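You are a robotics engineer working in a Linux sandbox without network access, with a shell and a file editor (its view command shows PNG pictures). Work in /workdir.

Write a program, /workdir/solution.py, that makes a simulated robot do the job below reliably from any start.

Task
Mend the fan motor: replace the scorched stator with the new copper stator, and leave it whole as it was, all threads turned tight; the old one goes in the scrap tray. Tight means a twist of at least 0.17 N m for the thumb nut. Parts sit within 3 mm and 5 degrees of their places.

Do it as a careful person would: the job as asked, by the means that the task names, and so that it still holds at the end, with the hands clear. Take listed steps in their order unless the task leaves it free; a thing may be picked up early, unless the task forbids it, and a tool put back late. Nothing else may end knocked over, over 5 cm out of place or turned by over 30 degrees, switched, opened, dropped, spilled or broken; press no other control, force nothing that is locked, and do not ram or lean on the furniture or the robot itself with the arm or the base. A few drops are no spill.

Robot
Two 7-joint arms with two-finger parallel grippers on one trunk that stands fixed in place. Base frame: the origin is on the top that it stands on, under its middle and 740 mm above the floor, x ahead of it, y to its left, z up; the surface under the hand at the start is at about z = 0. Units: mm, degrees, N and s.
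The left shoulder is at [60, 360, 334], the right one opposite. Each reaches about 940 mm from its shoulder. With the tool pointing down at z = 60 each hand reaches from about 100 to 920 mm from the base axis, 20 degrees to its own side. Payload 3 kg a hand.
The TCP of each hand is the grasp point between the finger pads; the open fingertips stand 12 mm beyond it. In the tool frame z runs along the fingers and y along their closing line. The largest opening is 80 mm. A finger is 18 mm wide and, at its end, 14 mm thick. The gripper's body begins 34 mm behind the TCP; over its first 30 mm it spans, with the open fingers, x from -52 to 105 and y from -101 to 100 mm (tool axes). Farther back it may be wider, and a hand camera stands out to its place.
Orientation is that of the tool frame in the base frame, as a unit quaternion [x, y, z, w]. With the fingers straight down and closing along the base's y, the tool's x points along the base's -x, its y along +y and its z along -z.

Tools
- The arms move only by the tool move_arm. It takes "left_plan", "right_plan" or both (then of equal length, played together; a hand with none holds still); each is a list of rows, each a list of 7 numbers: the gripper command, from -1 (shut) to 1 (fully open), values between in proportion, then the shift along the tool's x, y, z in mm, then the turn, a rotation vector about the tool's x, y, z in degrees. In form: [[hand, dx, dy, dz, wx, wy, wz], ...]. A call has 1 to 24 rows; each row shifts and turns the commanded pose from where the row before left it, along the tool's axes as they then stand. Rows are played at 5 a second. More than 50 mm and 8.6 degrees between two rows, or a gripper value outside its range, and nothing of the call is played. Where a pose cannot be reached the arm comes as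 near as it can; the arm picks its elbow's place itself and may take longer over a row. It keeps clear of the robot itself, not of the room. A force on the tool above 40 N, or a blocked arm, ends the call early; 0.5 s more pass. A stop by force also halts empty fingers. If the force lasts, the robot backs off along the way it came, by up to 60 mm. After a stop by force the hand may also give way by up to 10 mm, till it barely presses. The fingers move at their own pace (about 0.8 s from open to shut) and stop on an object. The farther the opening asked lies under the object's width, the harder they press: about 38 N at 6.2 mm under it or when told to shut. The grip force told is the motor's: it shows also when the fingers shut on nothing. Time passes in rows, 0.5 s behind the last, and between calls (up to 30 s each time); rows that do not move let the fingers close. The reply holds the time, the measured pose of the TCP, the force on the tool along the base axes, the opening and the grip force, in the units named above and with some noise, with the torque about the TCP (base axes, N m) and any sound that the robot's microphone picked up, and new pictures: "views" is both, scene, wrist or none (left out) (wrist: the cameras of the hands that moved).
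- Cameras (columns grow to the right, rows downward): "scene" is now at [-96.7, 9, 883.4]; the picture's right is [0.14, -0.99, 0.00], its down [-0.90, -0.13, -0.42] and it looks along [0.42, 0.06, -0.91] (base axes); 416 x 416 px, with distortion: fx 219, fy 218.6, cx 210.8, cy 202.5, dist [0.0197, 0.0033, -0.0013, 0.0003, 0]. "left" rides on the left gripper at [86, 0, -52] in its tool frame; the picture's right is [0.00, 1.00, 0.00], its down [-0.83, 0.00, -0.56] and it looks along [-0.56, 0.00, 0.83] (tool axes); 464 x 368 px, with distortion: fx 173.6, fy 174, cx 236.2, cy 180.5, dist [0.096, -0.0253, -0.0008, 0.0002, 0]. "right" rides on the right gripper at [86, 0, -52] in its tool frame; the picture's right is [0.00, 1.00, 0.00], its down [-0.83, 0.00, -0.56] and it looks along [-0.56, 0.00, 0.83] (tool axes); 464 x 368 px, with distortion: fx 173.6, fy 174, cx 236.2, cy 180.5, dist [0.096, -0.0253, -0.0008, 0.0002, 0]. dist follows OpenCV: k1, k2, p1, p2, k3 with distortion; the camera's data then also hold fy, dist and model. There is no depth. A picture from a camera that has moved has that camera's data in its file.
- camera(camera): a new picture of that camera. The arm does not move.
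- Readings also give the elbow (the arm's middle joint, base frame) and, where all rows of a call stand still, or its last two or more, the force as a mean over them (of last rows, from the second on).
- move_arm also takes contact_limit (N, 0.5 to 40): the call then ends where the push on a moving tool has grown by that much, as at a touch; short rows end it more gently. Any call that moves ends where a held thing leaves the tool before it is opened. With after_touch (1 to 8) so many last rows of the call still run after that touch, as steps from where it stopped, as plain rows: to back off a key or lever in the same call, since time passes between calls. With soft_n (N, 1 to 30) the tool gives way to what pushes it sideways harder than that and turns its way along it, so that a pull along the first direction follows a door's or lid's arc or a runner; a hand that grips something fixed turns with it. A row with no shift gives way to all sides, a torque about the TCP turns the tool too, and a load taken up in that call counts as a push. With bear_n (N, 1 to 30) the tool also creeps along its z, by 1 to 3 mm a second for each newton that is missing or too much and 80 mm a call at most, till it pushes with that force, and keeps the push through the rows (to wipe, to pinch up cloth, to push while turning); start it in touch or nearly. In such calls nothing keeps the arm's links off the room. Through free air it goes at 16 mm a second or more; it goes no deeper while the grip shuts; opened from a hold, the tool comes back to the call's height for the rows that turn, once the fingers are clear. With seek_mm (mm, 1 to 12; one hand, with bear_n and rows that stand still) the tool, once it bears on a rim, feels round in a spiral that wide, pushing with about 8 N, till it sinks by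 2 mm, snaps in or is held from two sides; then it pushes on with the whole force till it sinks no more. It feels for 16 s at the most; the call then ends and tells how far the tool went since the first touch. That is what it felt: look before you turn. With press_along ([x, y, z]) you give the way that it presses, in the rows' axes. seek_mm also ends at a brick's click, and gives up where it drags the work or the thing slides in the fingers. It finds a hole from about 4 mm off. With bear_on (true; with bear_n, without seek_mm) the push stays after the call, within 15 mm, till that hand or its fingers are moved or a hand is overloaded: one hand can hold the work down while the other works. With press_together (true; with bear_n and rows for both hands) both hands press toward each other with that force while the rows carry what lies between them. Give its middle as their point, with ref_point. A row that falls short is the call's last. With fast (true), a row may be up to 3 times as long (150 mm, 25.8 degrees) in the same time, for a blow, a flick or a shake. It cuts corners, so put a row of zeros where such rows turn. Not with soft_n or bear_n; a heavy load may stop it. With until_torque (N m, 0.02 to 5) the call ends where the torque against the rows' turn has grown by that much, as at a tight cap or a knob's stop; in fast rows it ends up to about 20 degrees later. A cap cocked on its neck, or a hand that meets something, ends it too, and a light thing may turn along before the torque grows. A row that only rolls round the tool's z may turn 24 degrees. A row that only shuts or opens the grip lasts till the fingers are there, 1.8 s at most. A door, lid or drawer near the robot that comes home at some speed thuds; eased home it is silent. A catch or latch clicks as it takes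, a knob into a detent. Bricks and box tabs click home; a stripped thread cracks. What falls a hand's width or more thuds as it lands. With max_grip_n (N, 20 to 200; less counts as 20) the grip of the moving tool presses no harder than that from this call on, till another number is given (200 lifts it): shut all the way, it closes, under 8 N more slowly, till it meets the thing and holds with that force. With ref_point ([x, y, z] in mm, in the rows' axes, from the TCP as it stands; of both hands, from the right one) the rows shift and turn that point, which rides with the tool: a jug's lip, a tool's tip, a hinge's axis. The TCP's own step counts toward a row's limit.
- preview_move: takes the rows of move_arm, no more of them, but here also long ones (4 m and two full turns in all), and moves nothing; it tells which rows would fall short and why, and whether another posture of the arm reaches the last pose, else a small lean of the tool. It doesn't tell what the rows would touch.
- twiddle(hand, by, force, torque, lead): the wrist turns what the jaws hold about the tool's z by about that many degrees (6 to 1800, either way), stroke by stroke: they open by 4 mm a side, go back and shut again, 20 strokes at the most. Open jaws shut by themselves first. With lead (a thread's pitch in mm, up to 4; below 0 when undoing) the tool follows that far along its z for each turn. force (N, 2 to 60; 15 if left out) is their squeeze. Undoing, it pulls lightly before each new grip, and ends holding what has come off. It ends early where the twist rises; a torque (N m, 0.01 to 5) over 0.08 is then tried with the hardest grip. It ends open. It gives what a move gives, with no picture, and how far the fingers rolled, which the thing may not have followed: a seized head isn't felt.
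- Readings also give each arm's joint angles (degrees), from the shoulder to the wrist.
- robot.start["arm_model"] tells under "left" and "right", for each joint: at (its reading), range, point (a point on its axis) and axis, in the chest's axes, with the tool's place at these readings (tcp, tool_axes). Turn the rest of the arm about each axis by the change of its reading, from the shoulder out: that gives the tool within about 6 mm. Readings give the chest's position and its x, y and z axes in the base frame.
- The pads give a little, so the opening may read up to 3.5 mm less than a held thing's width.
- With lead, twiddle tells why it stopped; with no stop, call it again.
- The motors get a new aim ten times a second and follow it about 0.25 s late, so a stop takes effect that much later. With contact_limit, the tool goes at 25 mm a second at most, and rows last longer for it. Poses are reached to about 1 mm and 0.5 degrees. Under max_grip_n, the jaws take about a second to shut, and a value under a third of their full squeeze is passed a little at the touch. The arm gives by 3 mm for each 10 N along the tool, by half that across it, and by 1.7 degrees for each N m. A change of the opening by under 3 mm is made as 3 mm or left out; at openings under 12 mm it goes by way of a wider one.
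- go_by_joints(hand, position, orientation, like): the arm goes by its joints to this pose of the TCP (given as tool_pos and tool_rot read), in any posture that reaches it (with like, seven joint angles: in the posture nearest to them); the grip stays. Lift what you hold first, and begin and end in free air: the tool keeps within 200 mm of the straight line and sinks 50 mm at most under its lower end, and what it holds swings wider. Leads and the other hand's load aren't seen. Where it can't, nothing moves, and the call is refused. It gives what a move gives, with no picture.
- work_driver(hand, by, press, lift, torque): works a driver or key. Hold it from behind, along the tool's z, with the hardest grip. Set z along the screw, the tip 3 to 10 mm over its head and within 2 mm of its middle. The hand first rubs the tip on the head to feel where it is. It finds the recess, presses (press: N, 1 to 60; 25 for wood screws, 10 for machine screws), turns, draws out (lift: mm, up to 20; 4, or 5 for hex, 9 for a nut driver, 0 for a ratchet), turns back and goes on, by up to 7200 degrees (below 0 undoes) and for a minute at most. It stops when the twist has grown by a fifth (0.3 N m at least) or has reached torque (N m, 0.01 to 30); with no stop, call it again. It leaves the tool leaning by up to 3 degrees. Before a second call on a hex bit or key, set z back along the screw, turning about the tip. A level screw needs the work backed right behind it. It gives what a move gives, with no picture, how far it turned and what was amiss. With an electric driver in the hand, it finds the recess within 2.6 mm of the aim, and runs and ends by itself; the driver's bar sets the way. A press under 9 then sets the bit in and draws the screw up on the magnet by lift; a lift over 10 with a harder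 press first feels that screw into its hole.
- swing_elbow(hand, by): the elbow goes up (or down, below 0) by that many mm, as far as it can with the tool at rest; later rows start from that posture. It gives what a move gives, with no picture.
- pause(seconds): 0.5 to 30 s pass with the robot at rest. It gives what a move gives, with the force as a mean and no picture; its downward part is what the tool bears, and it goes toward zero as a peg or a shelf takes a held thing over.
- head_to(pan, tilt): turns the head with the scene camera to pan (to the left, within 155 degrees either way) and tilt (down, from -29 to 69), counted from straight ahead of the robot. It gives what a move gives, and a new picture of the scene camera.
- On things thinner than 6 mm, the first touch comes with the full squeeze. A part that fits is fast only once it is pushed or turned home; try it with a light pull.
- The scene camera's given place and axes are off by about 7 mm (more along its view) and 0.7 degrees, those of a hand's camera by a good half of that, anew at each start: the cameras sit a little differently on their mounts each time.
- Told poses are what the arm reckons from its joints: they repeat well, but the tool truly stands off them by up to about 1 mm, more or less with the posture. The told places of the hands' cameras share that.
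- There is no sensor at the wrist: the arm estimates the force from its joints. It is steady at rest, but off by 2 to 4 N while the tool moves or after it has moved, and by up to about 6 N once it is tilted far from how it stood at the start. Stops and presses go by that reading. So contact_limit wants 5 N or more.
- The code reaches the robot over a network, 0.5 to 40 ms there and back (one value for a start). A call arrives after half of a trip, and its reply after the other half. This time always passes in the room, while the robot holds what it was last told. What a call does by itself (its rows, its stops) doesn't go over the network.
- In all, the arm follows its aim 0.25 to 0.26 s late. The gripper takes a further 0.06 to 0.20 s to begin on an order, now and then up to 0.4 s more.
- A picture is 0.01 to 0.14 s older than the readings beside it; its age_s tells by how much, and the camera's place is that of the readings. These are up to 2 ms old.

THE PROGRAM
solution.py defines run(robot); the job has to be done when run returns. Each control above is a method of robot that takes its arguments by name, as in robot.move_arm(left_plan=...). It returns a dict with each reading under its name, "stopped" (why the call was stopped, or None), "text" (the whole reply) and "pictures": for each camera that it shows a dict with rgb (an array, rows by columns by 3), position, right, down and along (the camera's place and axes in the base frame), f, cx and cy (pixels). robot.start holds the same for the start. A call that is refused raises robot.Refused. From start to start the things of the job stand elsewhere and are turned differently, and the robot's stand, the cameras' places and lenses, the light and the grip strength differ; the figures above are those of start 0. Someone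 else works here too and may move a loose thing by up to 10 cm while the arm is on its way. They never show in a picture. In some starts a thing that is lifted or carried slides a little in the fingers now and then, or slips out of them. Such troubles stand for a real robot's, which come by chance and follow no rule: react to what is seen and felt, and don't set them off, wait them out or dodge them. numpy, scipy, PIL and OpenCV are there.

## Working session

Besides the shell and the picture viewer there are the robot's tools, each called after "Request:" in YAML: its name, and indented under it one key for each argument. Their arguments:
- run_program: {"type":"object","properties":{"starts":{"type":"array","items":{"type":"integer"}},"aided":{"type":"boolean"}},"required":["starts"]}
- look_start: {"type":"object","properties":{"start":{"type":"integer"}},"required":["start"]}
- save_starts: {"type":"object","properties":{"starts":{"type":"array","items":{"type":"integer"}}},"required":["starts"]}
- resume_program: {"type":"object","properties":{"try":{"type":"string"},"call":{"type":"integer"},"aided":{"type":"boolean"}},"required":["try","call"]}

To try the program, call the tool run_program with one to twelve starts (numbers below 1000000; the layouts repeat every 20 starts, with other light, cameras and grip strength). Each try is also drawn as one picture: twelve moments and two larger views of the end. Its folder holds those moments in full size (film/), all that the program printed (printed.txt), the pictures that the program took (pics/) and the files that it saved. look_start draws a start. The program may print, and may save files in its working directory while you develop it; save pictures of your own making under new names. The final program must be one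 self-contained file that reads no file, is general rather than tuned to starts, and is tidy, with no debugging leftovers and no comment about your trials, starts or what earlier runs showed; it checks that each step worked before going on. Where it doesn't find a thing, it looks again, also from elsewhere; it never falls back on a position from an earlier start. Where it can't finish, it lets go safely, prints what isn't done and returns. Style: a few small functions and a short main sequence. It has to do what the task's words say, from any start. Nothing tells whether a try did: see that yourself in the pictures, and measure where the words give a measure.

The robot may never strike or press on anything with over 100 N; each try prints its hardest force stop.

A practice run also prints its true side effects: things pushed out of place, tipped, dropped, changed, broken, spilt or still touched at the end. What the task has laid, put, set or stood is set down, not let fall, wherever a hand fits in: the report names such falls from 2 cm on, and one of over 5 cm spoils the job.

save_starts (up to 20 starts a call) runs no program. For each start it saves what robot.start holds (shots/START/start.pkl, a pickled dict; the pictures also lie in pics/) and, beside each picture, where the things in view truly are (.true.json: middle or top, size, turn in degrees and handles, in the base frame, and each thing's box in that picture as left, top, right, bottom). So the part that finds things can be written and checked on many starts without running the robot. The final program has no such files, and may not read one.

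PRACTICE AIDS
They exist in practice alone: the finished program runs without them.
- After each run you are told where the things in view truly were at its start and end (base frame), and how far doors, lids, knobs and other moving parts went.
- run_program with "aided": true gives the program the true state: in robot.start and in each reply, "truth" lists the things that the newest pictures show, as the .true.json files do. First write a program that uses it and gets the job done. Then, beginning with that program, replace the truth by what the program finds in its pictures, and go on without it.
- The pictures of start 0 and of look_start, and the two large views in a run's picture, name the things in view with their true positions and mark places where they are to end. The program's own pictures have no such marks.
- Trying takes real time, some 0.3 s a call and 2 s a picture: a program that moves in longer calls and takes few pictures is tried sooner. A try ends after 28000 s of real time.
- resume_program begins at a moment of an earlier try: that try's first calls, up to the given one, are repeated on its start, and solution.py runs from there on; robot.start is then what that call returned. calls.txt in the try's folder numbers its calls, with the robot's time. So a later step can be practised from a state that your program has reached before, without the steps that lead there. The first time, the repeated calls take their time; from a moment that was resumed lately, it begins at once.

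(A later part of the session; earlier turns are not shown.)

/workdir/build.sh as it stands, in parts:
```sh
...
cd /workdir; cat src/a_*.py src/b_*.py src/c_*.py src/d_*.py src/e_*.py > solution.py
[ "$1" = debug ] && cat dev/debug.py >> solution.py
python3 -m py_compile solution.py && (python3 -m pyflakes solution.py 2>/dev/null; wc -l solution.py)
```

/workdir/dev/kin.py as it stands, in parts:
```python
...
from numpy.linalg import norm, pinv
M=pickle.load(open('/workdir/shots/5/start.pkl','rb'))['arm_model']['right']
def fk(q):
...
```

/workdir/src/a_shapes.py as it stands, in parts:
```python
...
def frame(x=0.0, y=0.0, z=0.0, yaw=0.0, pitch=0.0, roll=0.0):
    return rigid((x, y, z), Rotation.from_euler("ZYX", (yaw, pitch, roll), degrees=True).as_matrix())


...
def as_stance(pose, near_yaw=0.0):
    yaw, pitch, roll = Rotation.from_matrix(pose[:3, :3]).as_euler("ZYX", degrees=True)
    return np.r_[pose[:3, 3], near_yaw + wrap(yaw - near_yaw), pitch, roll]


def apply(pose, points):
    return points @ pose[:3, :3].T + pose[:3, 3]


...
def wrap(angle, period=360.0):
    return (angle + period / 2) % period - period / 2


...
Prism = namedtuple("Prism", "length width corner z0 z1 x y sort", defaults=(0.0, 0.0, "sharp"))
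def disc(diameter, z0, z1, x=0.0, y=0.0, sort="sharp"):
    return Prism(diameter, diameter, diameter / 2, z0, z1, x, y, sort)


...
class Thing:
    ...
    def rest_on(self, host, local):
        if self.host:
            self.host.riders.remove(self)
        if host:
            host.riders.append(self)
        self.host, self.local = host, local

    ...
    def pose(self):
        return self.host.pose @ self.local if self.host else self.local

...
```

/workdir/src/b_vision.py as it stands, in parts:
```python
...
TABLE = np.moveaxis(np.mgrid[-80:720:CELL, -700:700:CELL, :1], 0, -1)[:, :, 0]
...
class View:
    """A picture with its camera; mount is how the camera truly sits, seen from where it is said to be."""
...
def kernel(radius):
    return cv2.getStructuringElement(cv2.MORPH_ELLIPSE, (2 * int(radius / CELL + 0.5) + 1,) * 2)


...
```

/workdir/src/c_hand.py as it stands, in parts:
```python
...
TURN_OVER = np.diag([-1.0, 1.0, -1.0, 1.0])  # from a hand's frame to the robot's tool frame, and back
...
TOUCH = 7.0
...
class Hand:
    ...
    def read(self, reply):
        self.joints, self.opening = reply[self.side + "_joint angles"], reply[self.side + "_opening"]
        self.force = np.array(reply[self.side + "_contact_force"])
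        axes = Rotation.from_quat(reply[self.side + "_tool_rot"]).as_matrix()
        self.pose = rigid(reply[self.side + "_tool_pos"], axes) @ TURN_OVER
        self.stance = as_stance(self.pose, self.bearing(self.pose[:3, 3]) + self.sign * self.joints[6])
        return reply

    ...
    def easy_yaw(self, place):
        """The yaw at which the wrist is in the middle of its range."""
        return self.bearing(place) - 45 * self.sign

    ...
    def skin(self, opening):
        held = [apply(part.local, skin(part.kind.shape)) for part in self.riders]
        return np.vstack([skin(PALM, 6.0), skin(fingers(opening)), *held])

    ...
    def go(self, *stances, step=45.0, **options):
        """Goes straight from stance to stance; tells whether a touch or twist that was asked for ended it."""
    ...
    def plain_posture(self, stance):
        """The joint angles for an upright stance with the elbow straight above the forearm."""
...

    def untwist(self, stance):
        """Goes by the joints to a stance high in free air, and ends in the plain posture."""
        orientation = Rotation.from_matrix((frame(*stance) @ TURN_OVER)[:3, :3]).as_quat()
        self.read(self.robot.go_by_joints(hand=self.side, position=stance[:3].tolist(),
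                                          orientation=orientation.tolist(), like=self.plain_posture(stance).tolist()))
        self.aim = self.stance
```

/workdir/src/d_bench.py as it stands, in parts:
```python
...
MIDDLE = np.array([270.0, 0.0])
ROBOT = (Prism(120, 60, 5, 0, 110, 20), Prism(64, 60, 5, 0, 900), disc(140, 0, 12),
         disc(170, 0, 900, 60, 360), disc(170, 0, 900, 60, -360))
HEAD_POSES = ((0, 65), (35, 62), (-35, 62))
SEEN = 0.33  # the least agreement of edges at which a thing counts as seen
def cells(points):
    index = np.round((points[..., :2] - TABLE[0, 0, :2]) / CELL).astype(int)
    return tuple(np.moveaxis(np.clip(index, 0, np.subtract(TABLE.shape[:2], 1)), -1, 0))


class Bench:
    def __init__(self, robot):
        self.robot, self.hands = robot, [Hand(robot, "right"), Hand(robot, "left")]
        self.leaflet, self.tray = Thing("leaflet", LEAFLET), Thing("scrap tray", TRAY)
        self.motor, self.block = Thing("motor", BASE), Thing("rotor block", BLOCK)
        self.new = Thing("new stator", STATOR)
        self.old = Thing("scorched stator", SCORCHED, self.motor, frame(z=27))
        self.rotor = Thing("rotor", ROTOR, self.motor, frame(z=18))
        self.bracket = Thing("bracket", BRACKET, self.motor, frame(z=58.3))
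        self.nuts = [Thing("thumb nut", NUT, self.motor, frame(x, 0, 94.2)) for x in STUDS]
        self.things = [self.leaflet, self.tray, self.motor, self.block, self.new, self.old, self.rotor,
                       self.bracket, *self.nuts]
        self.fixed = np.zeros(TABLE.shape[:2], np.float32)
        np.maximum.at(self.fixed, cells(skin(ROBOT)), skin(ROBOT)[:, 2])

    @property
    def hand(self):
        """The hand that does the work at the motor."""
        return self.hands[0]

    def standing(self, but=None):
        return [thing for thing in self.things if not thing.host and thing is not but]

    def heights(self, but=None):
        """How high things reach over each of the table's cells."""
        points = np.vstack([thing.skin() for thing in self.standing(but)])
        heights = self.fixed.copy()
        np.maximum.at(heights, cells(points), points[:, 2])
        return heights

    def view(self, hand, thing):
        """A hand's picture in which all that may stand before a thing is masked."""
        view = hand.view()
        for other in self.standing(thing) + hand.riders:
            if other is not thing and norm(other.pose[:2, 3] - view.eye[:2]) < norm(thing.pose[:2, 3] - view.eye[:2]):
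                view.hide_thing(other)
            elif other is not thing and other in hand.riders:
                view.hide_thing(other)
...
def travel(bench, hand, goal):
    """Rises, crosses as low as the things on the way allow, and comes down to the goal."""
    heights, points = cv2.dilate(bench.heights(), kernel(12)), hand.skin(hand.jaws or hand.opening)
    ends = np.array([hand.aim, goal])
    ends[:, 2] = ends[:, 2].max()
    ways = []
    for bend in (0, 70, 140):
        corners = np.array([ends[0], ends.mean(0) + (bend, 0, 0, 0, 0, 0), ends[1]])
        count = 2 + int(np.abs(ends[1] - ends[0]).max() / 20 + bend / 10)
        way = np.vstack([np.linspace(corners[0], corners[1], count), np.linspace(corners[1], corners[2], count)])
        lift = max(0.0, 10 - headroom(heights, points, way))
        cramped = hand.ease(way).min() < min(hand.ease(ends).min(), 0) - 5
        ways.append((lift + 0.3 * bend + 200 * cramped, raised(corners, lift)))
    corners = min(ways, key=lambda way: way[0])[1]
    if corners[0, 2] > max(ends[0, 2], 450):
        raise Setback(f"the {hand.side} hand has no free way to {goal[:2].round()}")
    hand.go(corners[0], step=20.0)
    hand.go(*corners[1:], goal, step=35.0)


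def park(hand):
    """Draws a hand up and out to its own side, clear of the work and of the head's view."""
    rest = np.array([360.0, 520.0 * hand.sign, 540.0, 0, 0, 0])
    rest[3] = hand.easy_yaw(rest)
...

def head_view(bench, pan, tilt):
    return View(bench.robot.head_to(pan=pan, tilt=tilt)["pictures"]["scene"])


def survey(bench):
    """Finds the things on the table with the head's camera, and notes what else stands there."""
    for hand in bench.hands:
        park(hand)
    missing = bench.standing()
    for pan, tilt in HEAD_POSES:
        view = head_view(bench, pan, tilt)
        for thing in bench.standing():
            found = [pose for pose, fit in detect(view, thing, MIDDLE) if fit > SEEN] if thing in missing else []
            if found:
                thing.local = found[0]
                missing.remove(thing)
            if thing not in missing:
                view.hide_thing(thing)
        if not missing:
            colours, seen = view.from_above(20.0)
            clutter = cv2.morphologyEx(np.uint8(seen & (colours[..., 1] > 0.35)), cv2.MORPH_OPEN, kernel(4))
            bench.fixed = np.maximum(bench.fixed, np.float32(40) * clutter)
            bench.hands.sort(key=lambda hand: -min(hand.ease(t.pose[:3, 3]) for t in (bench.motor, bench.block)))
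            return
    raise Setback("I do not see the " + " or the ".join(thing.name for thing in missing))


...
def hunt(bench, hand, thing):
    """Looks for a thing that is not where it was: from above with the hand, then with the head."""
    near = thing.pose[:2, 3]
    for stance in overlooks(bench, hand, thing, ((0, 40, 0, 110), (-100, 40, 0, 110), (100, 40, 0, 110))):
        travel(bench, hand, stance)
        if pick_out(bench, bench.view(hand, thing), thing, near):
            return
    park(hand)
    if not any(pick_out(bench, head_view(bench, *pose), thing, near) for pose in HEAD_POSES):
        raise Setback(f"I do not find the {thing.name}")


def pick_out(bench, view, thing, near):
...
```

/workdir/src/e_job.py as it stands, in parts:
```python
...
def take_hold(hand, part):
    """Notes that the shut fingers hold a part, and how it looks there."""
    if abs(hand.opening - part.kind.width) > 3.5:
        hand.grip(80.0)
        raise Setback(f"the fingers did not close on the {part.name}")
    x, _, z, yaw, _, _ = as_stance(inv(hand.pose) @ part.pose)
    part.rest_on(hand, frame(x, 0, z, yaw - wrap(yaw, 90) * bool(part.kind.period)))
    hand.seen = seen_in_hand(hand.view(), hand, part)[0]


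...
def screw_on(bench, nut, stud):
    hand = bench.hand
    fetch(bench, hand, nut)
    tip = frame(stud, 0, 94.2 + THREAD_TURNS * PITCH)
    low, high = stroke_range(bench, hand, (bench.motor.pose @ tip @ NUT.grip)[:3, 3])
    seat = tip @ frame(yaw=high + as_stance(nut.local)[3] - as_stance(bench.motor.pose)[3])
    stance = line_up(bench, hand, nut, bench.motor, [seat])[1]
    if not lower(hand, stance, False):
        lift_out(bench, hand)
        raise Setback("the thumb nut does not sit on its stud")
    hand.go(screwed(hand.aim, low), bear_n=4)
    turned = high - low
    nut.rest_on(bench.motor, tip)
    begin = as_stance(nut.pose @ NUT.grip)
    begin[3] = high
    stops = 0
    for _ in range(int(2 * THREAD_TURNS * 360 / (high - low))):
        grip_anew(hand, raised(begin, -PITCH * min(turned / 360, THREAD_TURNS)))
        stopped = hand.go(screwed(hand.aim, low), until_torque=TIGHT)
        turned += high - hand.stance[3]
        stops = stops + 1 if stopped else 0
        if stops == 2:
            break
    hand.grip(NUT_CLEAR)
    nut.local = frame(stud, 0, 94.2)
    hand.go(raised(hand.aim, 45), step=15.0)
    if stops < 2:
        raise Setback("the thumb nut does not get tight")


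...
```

```bash
cd /workdir && python3 - <<'E'
def sub(p, old, new):
    s=open(p).read(); assert s.count(old)==1, (p, old, s.count(old)); open(p,'w').write(s.replace(old,new))
c='src/c_hand.py'; d='src/d_bench.py'; e='src/e_job.py'
s=open(c).read()
s=s[:s.index('    def untwist(')]+'''    @property
    def twist(self):
        """How far the arm is from its plain posture; far from it, the force readings are poor."""
        return max(abs(self.joints[2]), abs(self.joints[4]))

    def swing(self, stance):
        """Goes to a stance high in free air; by the joints and into the plain posture, if there is a way."""
        orientation = Rotation.from_matrix((frame(*stance) @ TURN_OVER)[:3, :3]).as_quat().tolist()
        try:
            self.read(self.robot.go_by_joints(hand=self.side, position=stance[:3].tolist(), orientation=orientation,
                                              like=self.plain_posture(stance).tolist()))
            self.aim = self.stance
        except self.robot.Refused:
            self.go(stance)
'''
open(c,'w').write(s)
sub(d,'''ROBOT = (Prism(120, 60, 5, 0, 110, 20), Prism(64, 60, 5, 0, 900), disc(140, 0, 12),
         disc(170, 0, 900, 60, 360), disc(170, 0, 900, 60, -360))
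''','''MAST = (disc(104, 0, 52), Prism(140, 48, 5, 0, 107), Prism(100, 40, 10, 0, 900, -46))  # it turns with the head
SHOULDERS = (disc(170, 0, 900, 60, 360), disc(170, 0, 900, 60, -360))
''')
sub(d,'''        self.fixed = np.zeros(TABLE.shape[:2], np.float32)
        np.maximum.at(self.fixed, cells(skin(ROBOT)), skin(ROBOT)[:, 2])
''','''        self.clutter, self.pan = np.zeros(TABLE.shape[:2], np.float32), 0
''')
sub(d,'''        points = np.vstack([thing.skin() for thing in self.standing(but)])
        heights = self.fixed.copy()
''','''        robot = [apply(frame(yaw=self.pan), skin(MAST)), skin(SHOULDERS)]
        points = np.vstack([thing.skin() for thing in self.standing(but)] + robot)
        heights = self.clutter.copy()
''')
sub(d,'''    hand.go(corners[0], step=20.0)
    hand.go(*corners[1:], goal, step=35.0)
''','''    hand.go(corners[0], step=20.0)
    hand.go(*corners[1:], goal, step=35.0)
    if hand.twist > (55 if hand.riders else 25):
        hand.go(np.r_[goal[:2], max(corners[2, 2], 210.0), goal[3:]], step=35.0)
        hand.swing(hand.aim)
        hand.go(goal, step=35.0)
''')
sub(d,'''    heights, points = cv2.dilate(bench.heights(), kernel(12)), hand.skin(hand.jaws or hand.opening)
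''','''    if hand.aim[2] > 450:
        hand.swing(np.r_[MIDDLE, 400.0, hand.easy_yaw(MIDDLE), 0, 0])
    heights, points = cv2.dilate(bench.heights(), kernel(12)), hand.skin(hand.jaws or hand.opening)
''')
sub(d,"if corners[0, 2] > max(ends[0, 2], 450):","if corners[0, 2] > 450:")
sub(d,'''def head_view(bench, pan, tilt):
    return View(bench.robot.head_to(pan=pan, tilt=tilt)["pictures"]["scene"])
''','''def head_view(bench, pan, tilt):
    bench.pan = pan
    return View(bench.robot.head_to(pan=pan, tilt=tilt)["pictures"]["scene"])


def face_away(bench):
    """Turns the head so that the plate at the mast's foot points away from the motor."""
    head_view(bench, -45 if bench.motor.pose[1, 3] > 0 else 45, 62)
''')
sub(d,'''            bench.fixed = np.maximum(bench.fixed, np.float32(40) * clutter)
''','''            bench.clutter = np.float32(40) * clutter
''')
sub(d,'''(bench.motor, bench.block)))
            return
''','''(bench.motor, bench.block)))
            return face_away(bench)
''')
sub(d,'''    if not any(pick_out(bench, head_view(bench, *pose), thing, near) for pose in HEAD_POSES):
        raise''','''    found = any(pick_out(bench, head_view(bench, *pose), thing, near) for pose in HEAD_POSES)
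    face_away(bench)
    if not found:
        raise''')
sub(e,'''    x, _, z, yaw, _, _ = as_stance(inv(hand.pose) @ part.pose)
    part.rest_on(hand, frame(x, 0, z, yaw - wrap(yaw, 90) * bool(part.kind.period)))
''','''    x, _, z = (inv(hand.pose) @ part.pose)[:3, 3]
    part.rest_on(hand, frame(x, 0, z))
''')
sub(e,'''    seat = tip @ frame(yaw=high + as_stance(nut.local)[3] - as_stance(bench.motor.pose)[3])''','''    seat = tip @ frame(yaw=high - as_stance(bench.motor.pose)[3])''')
E
cat > dev/sub.py <<'E'
def sub(p, old, new):
    p='/workdir/'+{'a':'src/a_shapes.py','b':'src/b_vision.py','c':'src/c_hand.py','d':'src/d_bench.py','e':'src/e_job.py','f':'src/f_main.py','g':'dev/debug.py'}.get(p,p)
    s=open(p).read(); assert s.count(old)==1, (p, old, s.count(old)); open(p,'w').write(s.replace(old,new))
E
./build.sh debug
```

```text
1088 solution.py
```

Request:
run_program:
  starts: [1,2,3,5,6,19]
  aided: true

```text
start 1: the program ran to its end; ended at 289 s after 174 calls; force stops 0; side effects: mo rotor is still touched; picture: runs/023_start1/film.png
truly, at the start (base frame, mm): motor base middle [325.0, -93.0, 52.0], turned -94.0 degrees; copper stator middle [164.0, -1.0, 20.0], turned 153.0 degrees; rotor middle [325.0, -93.0, 71.0], turned -94.0 degrees; bearing bracket middle [325.0, -93.0, 82.0], turned -94.0 degrees; thumb nut middle [329.0, -45.0, 101.0], turned -94.0 degrees; thumb nut middle [322.0, -141.0, 101.0], turned -94.0 degrees; scorched stator middle [325.0, -93.0, 47.0], turned -94.0 degrees; scrap top [170.0, -135.0, 4.0], turned -50.0 degrees; fan motor leaflet middle [562.0, 2.0, 133.0], turned -88.0 degrees; primary coil middle [290.0, -405.0, 14.0], turned -90.0 degrees; iron yoke middle [380.0, -540.0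, 12.0], turned -90.0 degrees; fibre spacer middle [292.0, -498.0, 20.0], turned -90.0 degrees; fibre spacer middle [292.0, -582.0, 20.0], turned -90.0 degrees; spacer board middle [250.0, -540.0, 9.0], turned -90.0 degrees; rotor block middle [310.0, 270.0, 10.0], turned -90.0 degrees
truly, at the end (base frame, mm): motor base middle [325.0, -93.0, 52.0], turned -95.0 degrees; copper stator middle [164.0, -1.0, 20.0], turned 153.0 degrees; rotor middle [360.0, -521.0, 479.0], turned -171.0 degrees; bearing bracket middle [360.0, -521.0, 489.0], turned -168.0 degrees; thumb nut middle [324.0, 83.0, 7.0], turned 157.0 degrees; thumb nut middle [245.0, 64.0, 7.0], turned -156.0 degrees; scorched stator middle [325.0, -94.0, 47.0], turned -95.0 degrees; scrap top [170.0, -135.0, 4.0], turned -50.0 degrees
Trying again: the bracket slipped out of the fingers.
Trying again: the right hand has no room at [324. -93.].
Trying again: the right hand has no room at [324. -93.].
Trying again: the right hand has no room at [324. -93.].
Trying again: the right hand has no room at [324. -93.].
Giving up: the right hand has no room at [324. -93.]. Not done: take the bracket off; stand the rotor in its block; scrap the scorched stator; fit the new stator; fit the rotor; fit the bracket; tighten a thumb nut; tighten a thumb nut.

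start 2: the program ran to its end; ended at 839 s after 532 calls; force stops 0; side effects: pressed on wallx+ with the arm or base; picture: runs/023_start2/film.png
truly, at the start (base frame, mm): motor base middle [329.0, 26.0, 52.0], turned -60.0 degrees; copper stator middle [203.0, -127.0, 20.0], turned 124.0 degrees; bearing bracket middle [329.0, 26.0, 82.0], turned -60.0 degrees; thumb nut middle [305.0, 67.0, 101.0], turned -60.0 degrees; thumb nut middle [353.0, -16.0, 101.0], turned -60.0 degrees; scorched stator middle [329.0, 26.0, 47.0], turned -60.0 degrees; scrap top [240.0, -270.0, 4.0], turned -90.0 degrees; fan motor leaflet middle [526.0, -65.0, 133.0], turned -87.0 degrees; rotor block middle [310.0, 170.0, 10.0], turned -90.0 degrees; primary coil middle [290.0, -505.0, 14.0], turned -90.0 degrees; iron yoke middle [380.0, -640.0, 12.0], turned -90.0 degrees
truly, at the end (base frame, mm): motor base middle [326.0, 23.0, 52.0], turned -64.0 degrees; copper stator middle [327.0, 23.0, 47.0], turned -64.0 degrees; rotor middle [326.0, 23.0, 71.0], turned -63.0 degrees; bearing bracket middle [327.0, 23.0, 82.0], turned -64.0 degrees; thumb nut middle [305.0, 66.0, 101.0], turned -115.0 degrees; thumb nut middle [348.0, -20.0, 101.0], turned -150.0 degrees; scorched stator middle [241.0, -269.0, 24.0], turned -15.0 degrees; scrap top [240.0, -270.0, 4.0], turned -90.0 degrees
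Trying again: the left hand was stopped: stopped in row 11 (left hand): the arm was blocked (forearm on something outside); the commanded pose is now the measured one.
Trying again: the left hand was stopped: stopped in row 2 (left hand): the arm was blocked; the commanded pose is now the measured one.
Trying again: the left hand was stopped: stopped in row 4 (left hand): the arm was blocked; the commanded pose is now the measured one.
Trying again: the left hand was stopped: stopped in row 2 (left hand): the arm was blocked; the commanded pose is now the measured one.
Trying again: I cannot get at the thumb nut.

start 3: the program crashed; ended at 438 s after 284 calls; force stops 0; side effects: none; picture: runs/023_start3/film.png
truly, at the start (base frame, mm): motor base middle [328.0, 31.0, 52.0], turned -117.0 degrees; copper stator middle [190.0, 109.0, 20.0], turned -106.0 degrees; bearing bracket middle [328.0, 31.0, 82.0], turned -117.0 degrees; thumb nut middle [350.0, 74.0, 101.0], turned -117.0 degrees; thumb nut middle [306.0, -11.0, 101.0], turned -117.0 degrees; scorched stator middle [328.0, 31.0, 47.0], turned -117.0 degrees; scrap top [112.0, -154.0, 4.0], turned -42.0 degrees; fan motor leaflet middle [534.0, 99.0, 133.0], turned -91.0 degrees; rotor block middle [310.0, 220.0, 10.0], turned -90.0 degrees
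truly, at the end (base frame, mm): motor base middle [329.0, 30.0, 52.0], turned -116.0 degrees; copper stator middle [190.0, 109.0, 20.0], turned -106.0 degrees; rotor middle [309.0, 220.0, 55.0], turned -120.0 degrees; thrust collar middle [309.0, 220.0, 66.0], turned -120.0 degrees; bearing bracket middle [336.0, -144.0, 25.0], turned -120.0 degrees; thumb nut middle [220.0, 200.0, 7.0], turned -174.0 degrees; thumb nut middle [176.0, 36.0, 7.0], turned 96.0 degrees; scorched stator middle [114.0, -155.0, 24.0], turned 123.0 degrees; scrap top [112.0, -154.0, 4.0], turned -42.0 degrees; scrap tray middle [112.0, -154.0, 11.0], turned -42.0 degrees; primary coil middle [200.0, -455.0, 14.0], turned -90.0 degrees; primary coil middle [290.0, -455.0, 14.0], turned -90.0 degrees; fibre spacer middle [208.0, -548.0, 20.0], turned -90.0 degrees
Trying again: the left hand fell short of [ 118. -161.  380. -237.    0.   -0.].
Trying again: the left hand fell short of [ 118. -161.  380. -237.    0.   -0.].
Trying again: the left hand fell short of [ 118. -161.  380. -237.    0.   -0.].
Trying again: the left hand fell short of [ 118. -161.  380. -237.    0.   -0.].
Trying again: the left hand fell short of [ 118. -161.  380. -237.    0.   -0.].
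Giving up: the left hand fell short of [ 118. -161.  380. -237.    0.   -0.]. Not done: fit the new stator; fit the rotor; fit the bracket; tighten a thumb nut; tighten a thumb nut.
Traceback (most recent call last):
  File "solution.py", line 1085, in run
    try: _run(_Spy(robot))
         ~~~~^^^^^^^^^^^^^
  File "solution.py", line 1027, in run
    park(hand)
    ~~~~^^^^^^
  File "solution.py", line 629, in park
    hand.go(np.r_[hand.aim[:2], max(hand.aim[2], 380.0), hand.aim[3:]])
    ~~~~~~~^^^^^^^^^^^^^^^^^^^^^^^^^^^^^^^^^^^^^^^^^^^^^^^^^^^^^^^^^^^^
  File "solution.py", line 470, in go
    raise Setback(f"the {self.side} hand fell short of {path[-1].round()}")
<run_path>.Setback: the left hand fell short of [ 118. -161.  380. -237.    0.   -0.]

start 5: the program ran to its end; ended at 656 s after 433 calls; force stops 1, the hardest at 40 N; side effects: none; picture: runs/023_start5/film.png
truly, at the start (base frame, mm): motor base middle [150.0, 51.0, 52.0], turned -80.0 degrees; copper stator middle [298.0, -19.0, 20.0], turned 18.0 degrees; bearing bracket middle [150.0, 51.0, 82.0], turned -80.0 degrees; thumb nut middle [141.0, 98.0, 101.0], turned -80.0 degrees; thumb nut middle [158.0, 3.0, 101.0], turned -80.0 degrees; scorched stator middle [150.0, 51.0, 47.0], turned -80.0 degrees; scrap top [290.0, -170.0, 4.0], turned -90.0 degrees; fan motor leaflet middle [579.0, 51.0, 133.0], turned -91.0 degrees; rotor block middle [360.0, 270.0, 10.0], turned -90.0 degrees; scrap tray middle [290.0, -170.0, 11.0], turned -90.0 degrees
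truly, at the end (base frame, mm): motor base middle [150.0, 65.0, 52.0], turned -87.0 degrees; copper stator middle [151.0, 65.0, 47.0], turned 3.0 degrees; bearing bracket middle [150.0, 65.0, 82.0], turned -88.0 degrees; thumb nut middle [148.0, 113.0, 101.0], turned -145.0 degrees; thumb nut middle [280.0, 136.0, 7.0], turned -107.0 degrees; scorched stator middle [290.0, -171.0, 24.0], turned -75.0 degrees; scrap top [290.0, -170.0, 4.0], turned -90.0 degrees
Trying again: I cannot get at the thumb nut.
Trying again: the right hand was stopped: stopped in row 4 (right hand): the force on the tool passed its limit at 40 N (the readings are from after the stop); the commanded pose is now the measured one.
Trying again: the right hand fell short of [143.  98. 130.  54.  -0.   0.].
Trying again: the thumb nut slipped out of the fingers.
Trying again: the right hand has no room at [143.  98.].
Giving up: the right hand has no room at [143.  98.]. Not done: tighten a thumb nut; tighten a thumb nut.

start 6: the program ran to its end; ended at 422 s after 266 calls; force stops 1, the hardest at 40 N; side effects: none; picture: runs/023_start6/film.png
truly, at the start (base frame, mm): motor base middle [321.0, 120.0, 52.0], turned -59.0 degrees; copper stator middle [328.0, -43.0, 20.0], turned 142.0 degrees; bearing bracket middle [321.0, 120.0, 82.0], turned -59.0 degrees; scorched stator middle [321.0, 120.0, 47.0], turned -59.0 degrees; scrap top [290.0, -170.0, 4.0], turned -90.0 degrees; fan motor leaflet middle [579.0, 121.0, 133.0], turned -90.0 degrees; rotor block middle [360.0, 270.0, 10.0], turned -90.0 degrees
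truly, at the end (base frame, mm): motor base middle [325.0, 120.0, 52.0], turned -59.0 degrees; copper stator middle [328.0, -43.0, 20.0], turned 142.0 degrees; rotor middle [365.0, 273.0, 55.0], turned -58.0 degrees; thrust collar middle [364.0, 273.0, 66.0], turned -58.0 degrees; bearing bracket middle [224.0, 252.0, 25.0], turned 0.0 degrees; thumb nut middle [202.0, 38.0, 7.0], turned -173.0 degrees; thumb nut middle [172.0, 95.0, 7.0], turned -60.0 degrees; scorched stator middle [325.0, 120.0, 47.0], turned -59.0 degrees; scrap top [290.0, -170.0, 4.0], turned -90.0 degrees
Trying again: the bracket slipped out of the fingers.
Trying again: the scorched stator slipped out of the fingers.
Trying again: the left hand has no room at [321. 128.].
Trying again: the left hand has no room at [321. 128.].
Trying again: the left hand has no room at [321. 128.].
Trying again: the left hand has no room at [321. 128.].
Giving up: the left hand has no room at [321. 128.]. Not done: scrap the scorched stator; fit the new stator; fit the rotor; fit the bracket; tighten a thumb nut; tighten a thumb nut.

start 19: the program crashed; ended at 89 s after 52 calls; force stops 0; side effects: none; picture: runs/023_start19/film.png
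truly, at the start (base frame, mm): motor base middle [47.0, 167.0, 52.0], turned -19.0 degrees; copper stator middle [144.0, 1.0, 20.0], turned -136.0 degrees; bearing bracket middle [47.0, 167.0, 82.0], turned -19.0 degrees; thumb nut middle [2.0, 183.0, 101.0], turned -19.0 degrees; thumb nut middle [92.0, 152.0, 101.0], turned -19.0 degrees; scorched stator middle [47.0, 167.0, 47.0], turned -19.0 degrees; scrap top [240.0, -120.0, 4.0], turned -90.0 degrees; fan motor leaflet middle [502.0, 158.0, 133.0], turned -88.0 degrees; rotor block middle [310.0, 320.0, 10.0], turned -90.0 degrees
truly, at the end (base frame, mm): motor base middle [47.0, 167.0, 52.0], turned -19.0 degrees; copper stator middle [144.0, 1.0, 20.0], turned -136.0 degrees; rotor middle [47.0, 167.0, 71.0], turned -19.0 degrees; bearing bracket middle [47.0, 167.0, 82.0], turned -19.0 degrees; thumb nut middle [2.0, 183.0, 101.0], turned -19.0 degrees; thumb nut middle [92.0, 152.0, 101.0], turned -19.0 degrees; scorched stator middle [47.0, 167.0, 47.0], turned -19.0 degrees; rotor block middle [310.0, 320.0, 10.0], turned -90.0 degrees; fan motor leaflet middle [502.0, 158.0, 133.0], turned -88.0 degrees
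Trying again: the right hand's camera does not show the motor well.
Trying again: the right hand fell short of [ 56. 119. 194. 197.   0.   0.].
Trying again: the right hand fell short of [ 62. 122. 194. 196.   0.   0.].
Trying again: the right hand fell short of [ 63. 122. 194. 196.   0.   0.].
Trying again: the right hand fell short of [ 63. 122. 194. 196.   0.   0.].
Giving up: the right hand fell short of [ 62. 122. 194. 196.   0.   0.]. Not done: undo a thumb nut; put it down; undo a thumb nut; put it down; take the bracket off; stand the rotor in its block; scrap the scorched stator; fit the new stator; fit the rotor; fit the bracket; tighten a thumb nut; tighten a thumb nut.
Traceback (most recent call last):
  File "solution.py", line 1085, in run
    try: _run(_Spy(robot))
         ~~~~^^^^^^^^^^^^^
  File "solution.py", line 1027, in run
    park(hand)
    ~~~~^^^^^^
  File "solution.py", line 629, in park
    hand.go(np.r_[hand.aim[:2], max(hand.aim[2], 380.0), hand.aim[3:]])
    ~~~~~~~^^^^^^^^^^^^^^^^^^^^^^^^^^^^^^^^^^^^^^^^^^^^^^^^^^^^^^^^^^^^
  File "solution.py", line 470, in go
    raise Setback(f"the {self.side} hand fell short of {path[-1].round()}")
<run_path>.Setback: the right hand fell short of [ 72. 133. 380. 161.   0.  -0.]
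```

```bash
cd /workdir && cat > dev/lg.sh <<'E'
#!/bin/sh
# lg.sh run_start from to [all]
awk -v a=$2 -v b=$3 '{n=$0; sub(/^ *[0-9.]+ #/,"",n); n=n+0; if (n>=a && n<=b) print}' /workdir/runs/$1/log.txt | { [ -n "$4" ] && cat || grep -v '   \. '; } | sed -e "s/the force on the tool changed by as much as was asked; the commanded.*/TOUCH/" -e "s/; the commanded pose.*//" -e "s/{'contact_limit': 7.0}/cl/" -e "s/{'views': 'wrist'}/pic/" -e "s/{'max_grip_n': 200}/grip/" -e 's/   \. / /' -e 's/  */ /g' -e 's/, / /g' -e 's/ (right hand)//' -e 's/ (left hand)//'| cut -c1-${W:-190}
E
chmod +x dev/lg.sh; dev/lg.sh 023_start1 149 174 all; echo; dev/lg.sh 023_start6 150 270 | cut -c1-150; grep -h "left the tool" runs/023_start6/log.txt | cut -c1-220
```

```text
 255.1 #149 r move 10 [328.9 -46.3 115.2 -147.8 -0.1 -0.1] o 21.4 F [-4.1 4.8 1.7] Tz 0.05 q [11 4 36 153 -6 22 -158] 
 256.4 #150 r move 4 cl [329.8 -48.2 119.5 -148.1 -0.3 -0.1] o 21.4 F [0.6 1.0 -1.7] Tz -0.12 q [11 3 37 153 -4 23 -159] 
 257.2 #151 r move 1 pic [329.8 -48.0 119.5 -148.1 -0.3 -0.1] o 21.4 F [0.5 1.1 -1.7] Tz -0.12 q [11 3 37 153 -4 23 -159] 
 257.2 #151 inhand thumb nut fit 0.83 seen [ 0.3 0.2 -15.3 -0. 2.6 -0. ] kept [ 0. 0. -14. 0. 0. 0.] err [-0.2 -0. 0.5] yaw 0.0 tilt 0
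 258.1 #152 r move 2 [329.4 -48.1 129.2 -148.1 -0.3 -0.1] o 21.4 F [-0.7 1.4 -2.3] Tz -0.18 q [11 1 37 154 -1 25 -162] 
 258.1 #152 STEP stow ['thumb nut'] cpu 9
 258.9 #153 r move 1 [329.4 -48.1 129.1 -148.1 -0.3 -0.1] o 21.4 F [-0.6 1.4 -2.3] Tz -0.19 q [11 1 37 154 -1 25 -162] 
 262.1 #154 r move 13 [324.1 84.0 28.8 135.4 0.2 -0.3] o 21.4 F [-0.3 0.9 -1.8] Tz 0.18 q [39 30 16 131 -25 20 -58] 
 263.0 #155 r move 1 pic [324.1 83.8 28.7 135.0 0.2 -0.3] o 21.4 F [-0.9 0.7 -2.3] Tz 0.18 q [39 30 16 131 -24 20 -57] 
 263.0 #155 inhand thumb nut fit 0.91 seen [ 0.7 0.5 -16.6 -0. -1.1 -0. ] kept [ 0. 0. -14. 0. 0. 0.] err [-0.9 0.8 0.7] yaw 0.0 tilt 0
 263.7 #156 r move 1 [323.7 84.3 30.6 134.9 3.9 0.0] o 21.4 F [-0.5 0.7 -1.7] Tz 0.12 q [43 29 14 130 -27 23 -54] 
 266.2 #157 r move 11 cl [323.2 84.7 15.1 134.9 3.9 0.0] o 21.4 F [-1.7 1.9 -1.5] Tz 0.21 q [44 32 12 129 -28 22 -53] ["stopped in row 10: TOUCH
 267.4 #158 r move 3 cl [323.4 84.7 15.0 135.0 3.6 -0.0] o 21.4 F [-1.9 0.5 -0.2] Tz 0.17 q [43 32 13 129 -28 22 -53] ["stopped in row 3: TOUCH
 267.4 #158 lower True [-0.4 0.1 -0.2 0. -0. 0. ]
 268.3 #159 r move 1 [323.4 84.7 14.9 135.0 3.6 -0.0] o 35.6 F [-1.9 0.6 -0.7] Tz 0.17 q [43 32 13 129 -28 22 -53] 
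 269.7 #160 r move 4 [323.9 84.7 60.2 135.0 3.6 -0.1] o 35.6 F [-0.1 0.1 -1.6] Tz -0.01 q [40 25 17 131 -24 26 -56] 
 270.4 #161 r move 1 pic [323.9 84.8 59.9 135.0 3.6 -0.0] o 35.6 F [-0.1 0.2 -1.5] Tz -0.01 q [40 25 17 131 -24 26 -56] 
 270.4 #161 spot thumb nut True [0.94] [324.4 82.9 -0.1 173.1] err [ 0.4 -0.1 -0.1] yaw 0.0 tilt 0
 270.4 #161 STEP stow ['bracket'] cpu 9
 271.5 #162 r move 1 [323.9 84.8 59.8 135.0 3.6 -0.0] o 62.6 F [-0.2 0.2 -1.5] Tz -0.02 q [40 25 17 131 -24 26 -56] 
 273.1 #163 r move 5 [323.7 84.2 148.6 135.0 3.6 -0.0] o 62.6 F [-0.1 0.6 -0.8] Tz 0.01 q [35 13 23 133 -14 36 -64] 
 275.4 #164 r move 9 [326.1 -95.8 148.1 85.7 0.2 -0.0] o 62.6 F [0.1 1.9 -0.4] Tz 0.14 q [27 -8 18 160 5 27 -44] 
 276.1 #165 r move 1 pic [326.0 -95.7 147.9 85.8 0.2 -0.0] o 62.6 F [0.1 1.9 -0.3] Tz 0.14 q [27 -8 18 160 5 27 -44] 
 276.1 #165 spot motor True [0.68] [324.7 -93.6 -0.6 85.6] err [-0.3 -0.6 -0.6] yaw 0.6 tilt 0
 276.9 #166 r move 1 [324.5 -93.4 127.6 85.8 0.2 -0.0] o 62.6 F [-1.3 -0.1 0.6] Tz 0.29 q [27 -4 18 160 3 23 -42] 
 279.3 #167 r move 9 cl [325.1 -93.5 93.0 85.8 0.2 -0.0] o 62.6 F [-1.0 1.2 -0.2] Tz 0.13 q [26 3 18 160 -4 16 -37] 
 280.0 #168 r move 1 pic [325.1 -93.5 93.1 85.8 0.2 -0.0] o 62.6 F [-1.0 1.1 -0.2] Tz 0.12 q [26 3 18 160 -4 16 -37] 
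 280.0 #168 spot motor True [0.66] [324.5 -93.1 -0.6 86. ] err [-0.5 -0.1 -0.6] yaw 1.0 tilt 0
 280.8 #169 r move 1 [324.4 -92.7 93.0 85.8 0.2 -0.0] o 62.6 F [-0.5 1.0 0.3] Tz 0.08 q [26 3 18 160 -4 16 -37] 
 282.0 #170 r move 1 grip [324.4 -92.7 92.9 85.8 0.2 -0.0] o 39.7 F [-0.6 1.0 0.3] Tz 0.05 q [26 3 18 160 -4 16 -37] 
 282.7 #171 r move 1 pic [324.4 -92.7 92.9 85.8 0.2 -0.0] o 39.7 F [-0.6 1.0 0.3] Tz 0.04 q [26 3 18 160 -4 16 -37] 
 282.7 #171 inhand bracket fit 0.51 seen [ -1.5 0.5 -34.6 -0.3 0.2 0.3] kept [ -0.3 0. -35.2 0. 0. 0. ] err [ 0.4 1. -1. ] yaw 0.8 tilt 0
 284.2 #172 r move 8 [323.9 -92.8 131.9 85.8 0.2 -0.0] o 7.1 F [-0.4 1.1 -0.9] Tz -0.11 q [27 -5 19 160 3 24 -43] ['stopped in row 6: the held thing left the tool
 284.2 #172 PRINT Trying again: the bracket slipped out of the fingers.
 284.2 #172 PRINT Trying again: the right hand has no room at [324. -93.].
 284.2 #172 PRINT Trying again: the right hand has no room at [324. -93.].
 284.2 #172 PRINT Trying again: the right hand has no room at [324. -93.].
 284.2 #172 PRINT Trying again: the right hand has no room at [324. -93.].
 284.2 #172 PRINT Giving up: the right hand has no room at [324. -93.]. Not done: take the bracket off; stand the rotor in its block; scrap the scorched stator; fit the new stator; fit the r
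 285.9 #173 r move 6 [323.6 -93.2 379.4 85.8 0.2 -0.0] o 6.8 F [-0.7 1.6 -4.6] Tz -0.01 q [29 -33 13 143 7 70 -47] 
 288.8 #174 r move 11 [360.2 -520.5 539.2 17.2 0.1 0.0] o 6.8 F [-1.7 1.1 -2.8] Tz 0.07 q [-3 -39 -16 122 -10 95 -33] 
 288.8 #174 END cpu 10

 258.1 #152 lower True [-0.2 0.3 -0.1 0.1 0.1 0.1]
 261.0 #155 spot thumb nut True [0.91] [173.9 95. -0.2 173. ] err [ 1.9 -0. -0.2] yaw 0.0 tilt 0
 261.0 #155 STEP stow ['bracket'] cpu 9
 269.9 #162 spot motor True [0.7] [326.2 120.4 0.5 -58.9] err [1.2 0.4 0.5] yaw 0.1 tilt 0
 273.8 #165 spot motor True [0.68] [326.1 120.9 0.5 -58.8] err [1.1 0.9 0.5] yaw 0.2 tilt 0
 277.1 #168 inhand bracket fit 0.52 seen [ -1. -1.2 -35.3 0.1 0.8 -0.2] kept [ -0.6 0. -35.4 0. 0. 0. ] err [-0.4 0.5 0.1] yaw 0.2 tilt 0
 282.4 #171 PRINT Trying again: the bracket slipped out of the fingers.
 286.3 #175 spot bracket False [0.05 0.18] [ 224.1 251.9 0.1 -180. ] err [-14.9 57. -0.6] yaw -17.0 tilt 0
 296.3 #183 pick_out bracket True [0.87] [240.1 194.7 1.2 16.9 -0. 0. ] err [ 1.1 -0.3 0.5] yaw -0.1 tilt 0
 307.3 #189 spot bracket True [0.83] [239.6 194.7 0.3 16.7] err [ 0.6 -0.3 -0.4] yaw -0.3 tilt 0
 311.1 #192 spot bracket True [0.8] [238.6 194.6 0. 16.7] err [-0.4 -0.4 -0.7] yaw -0.3 tilt 0
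 314.2 #195 inhand bracket fit 0.84 seen [ -0.5 -0. -34.9 0.1 0.6 -0.1] kept [ -0. 0. -35.5 0. 0. 0. ] err [ 0.6 -0.4 -0.7] yaw -0.3 tilt 0
 318.2 #199 inhand bracket fit 0.78 seen [ -0.6 0.1 -35.1 0.1 0.5 0.1] kept [ -0. 0. -35.5 0. 0. 0. ] err [0.6 0.5 0.1] yaw 0.2 tilt 0
 323.0 #202 lower True [-0.1 0.5 0. -0.3 0.1 -0.1]
 325.7 #205 spot bracket True [0.79] [224.5 252.6 0.4 179.8] err [ 0.5 0.6 -0.3] yaw -0.2 tilt 0
 325.7 #205 STEP fit ['rotor' 'rotor block' 2.0 0] cpu 12
 331.1 #209 spot motor True [0.67] [326.1 120.3 0.1 -59.2] err [1.1 0.3 0.1] yaw -0.2 tilt 0
 335.0 #212 spot motor True [0.69] [325.5 120. 0.3 -59.2] err [0.5 0. 0.3] yaw -0.2 tilt 0
 338.1 #215 inhand rotor fit 0.57 seen [ 1.5 -0.2 -84.6 0. -1.4 -0.1] kept [ 1. 0. -85.3 0. 0. 0. ] err [0.3 0.2 0.3] yaw 0.0 tilt 0
 343.9 #219 spot rotor block True [0.94 0.94] [365. 272.2 0.1 2.5] err [2. 0.2 0.1] yaw 0.5 tilt 0
 346.9 #222 spot rotor block True [0.93] [364.8 272.1 0.4 2.5] err [1.8 0.1 0.4] yaw 0.5 tilt 0
 347.6 #223 inhand rotor fit 0.61 seen [ 1. -0.1 -87.2 0. 0.6 -0.1] kept [ 1. 0. -85.3 0. 0. 0. ] err [ 0.1 -0.3 1.1] yaw 0.0 tilt 0
 353.6 #226 lower True [ 0.5 0.9 -2.2 0. 0.2 -0.3]
 357.0 #229 spot rotor block True [0.72] [365.5 272.9 0.1 2.6] err [ 1.5 -0.1 0.1] yaw -0.4 tilt 0
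 357.0 #229 STEP scrap ['scorched stator'] cpu 13
 378.2 #238 spot motor True [0.68 0.68] [333. 116.4 6.7 -59.1] err [ 8.1 -3.1 6.7] yaw -0.1 tilt 0
 383.3 #241 spot motor True [0.64 0.66] [332.8 123.4 5.5 -58.5] err [7.5 3.8 5.5] yaw 0.5 tilt 0
 388.1 #244 spot motor True [0.5 0.51] [322.9 129. -0.2 -58.8] err [-0.2 8.4 -0.2] yaw 0.2 tilt 0
 393.6 #247 spot motor True [0.72 0.72] [319.3 123.6 5.9 -59.1] err [-5.8 3.8 5.9] yaw -0.1 tilt 0
 401.9 #253 spot motor True [0.63 0.63] [319.7 116.7 6.4 -59.1] err [-5.6 -3.5 6.4] yaw -0.1 tilt 0
 401.9 #253 mount left [-0.12 2.54 10.64 0.06 0.01 -0.13] err [ 1.2 0.5 -0. ] yaw 0.1 tilt 0
 409.1 #257 spot motor True [0.69] [326.3 119.7 -0.2 -59. ] err [ 1.3 -0.3 -0.2] yaw 0.0 tilt 0
 413.0 #260 spot motor True [0.54] [326.5 119.6 0.6 -58.9] err [ 1.5 -0.4 0.6] yaw 0.1 tilt 0
 416.2 #263 inhand scorched stator fit 0.28 seen [ 9.6 0.1 -27.9 -0.3 1.1 -0.2] kept [ 10.3 0. -27.2 0. 0. 0. ] err [-0.1 -1.8 0.6] yaw 0.2 tilt 0
 417.9 #264 PRINT Trying again: the scorched stator slipped out of the fingers.
 417.9 #264 PRINT Trying again: the left hand has no room at [321. 128.].
 417.9 #264 PRINT Trying again: the left hand has no room at [321. 128.].
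 417.9 #264 PRINT Trying again: the left hand has no room at [321. 128.].
 417.9 #264 PRINT Trying again: the left hand has no room at [321. 128.].
 417.9 #264 PRINT Giving up: the left hand has no room at [321. 128.]. Not done: scrap the scorched stator; fit the new stator; fit the rotor; fit the
 422.5 #266 END cpu 20
 282.4 #171    . r move 12  [223.5, 252.1, 112.9, -180.0, 0.1, 0.3] o 1.3 F [-1.4, 2.8, 1.9] Tz 0.18 q [64, 32, 11, 108, -9, 40, -98] ['heard: thud', 'stopped in row 10 (right hand): the held thing left the tool; the com
 417.9 #264    . l move 9  [321.0, 128.0, 94.5, -58.9, 0.1, 0.5] o 7.3 F [0.2, -0.5, 0.3] Tz 0.04 q [53, 0, -12, 165, -2, 15, -15] ['stopped in row 6 (left hand): the held thing left the tool; the commanded pose is now t
```

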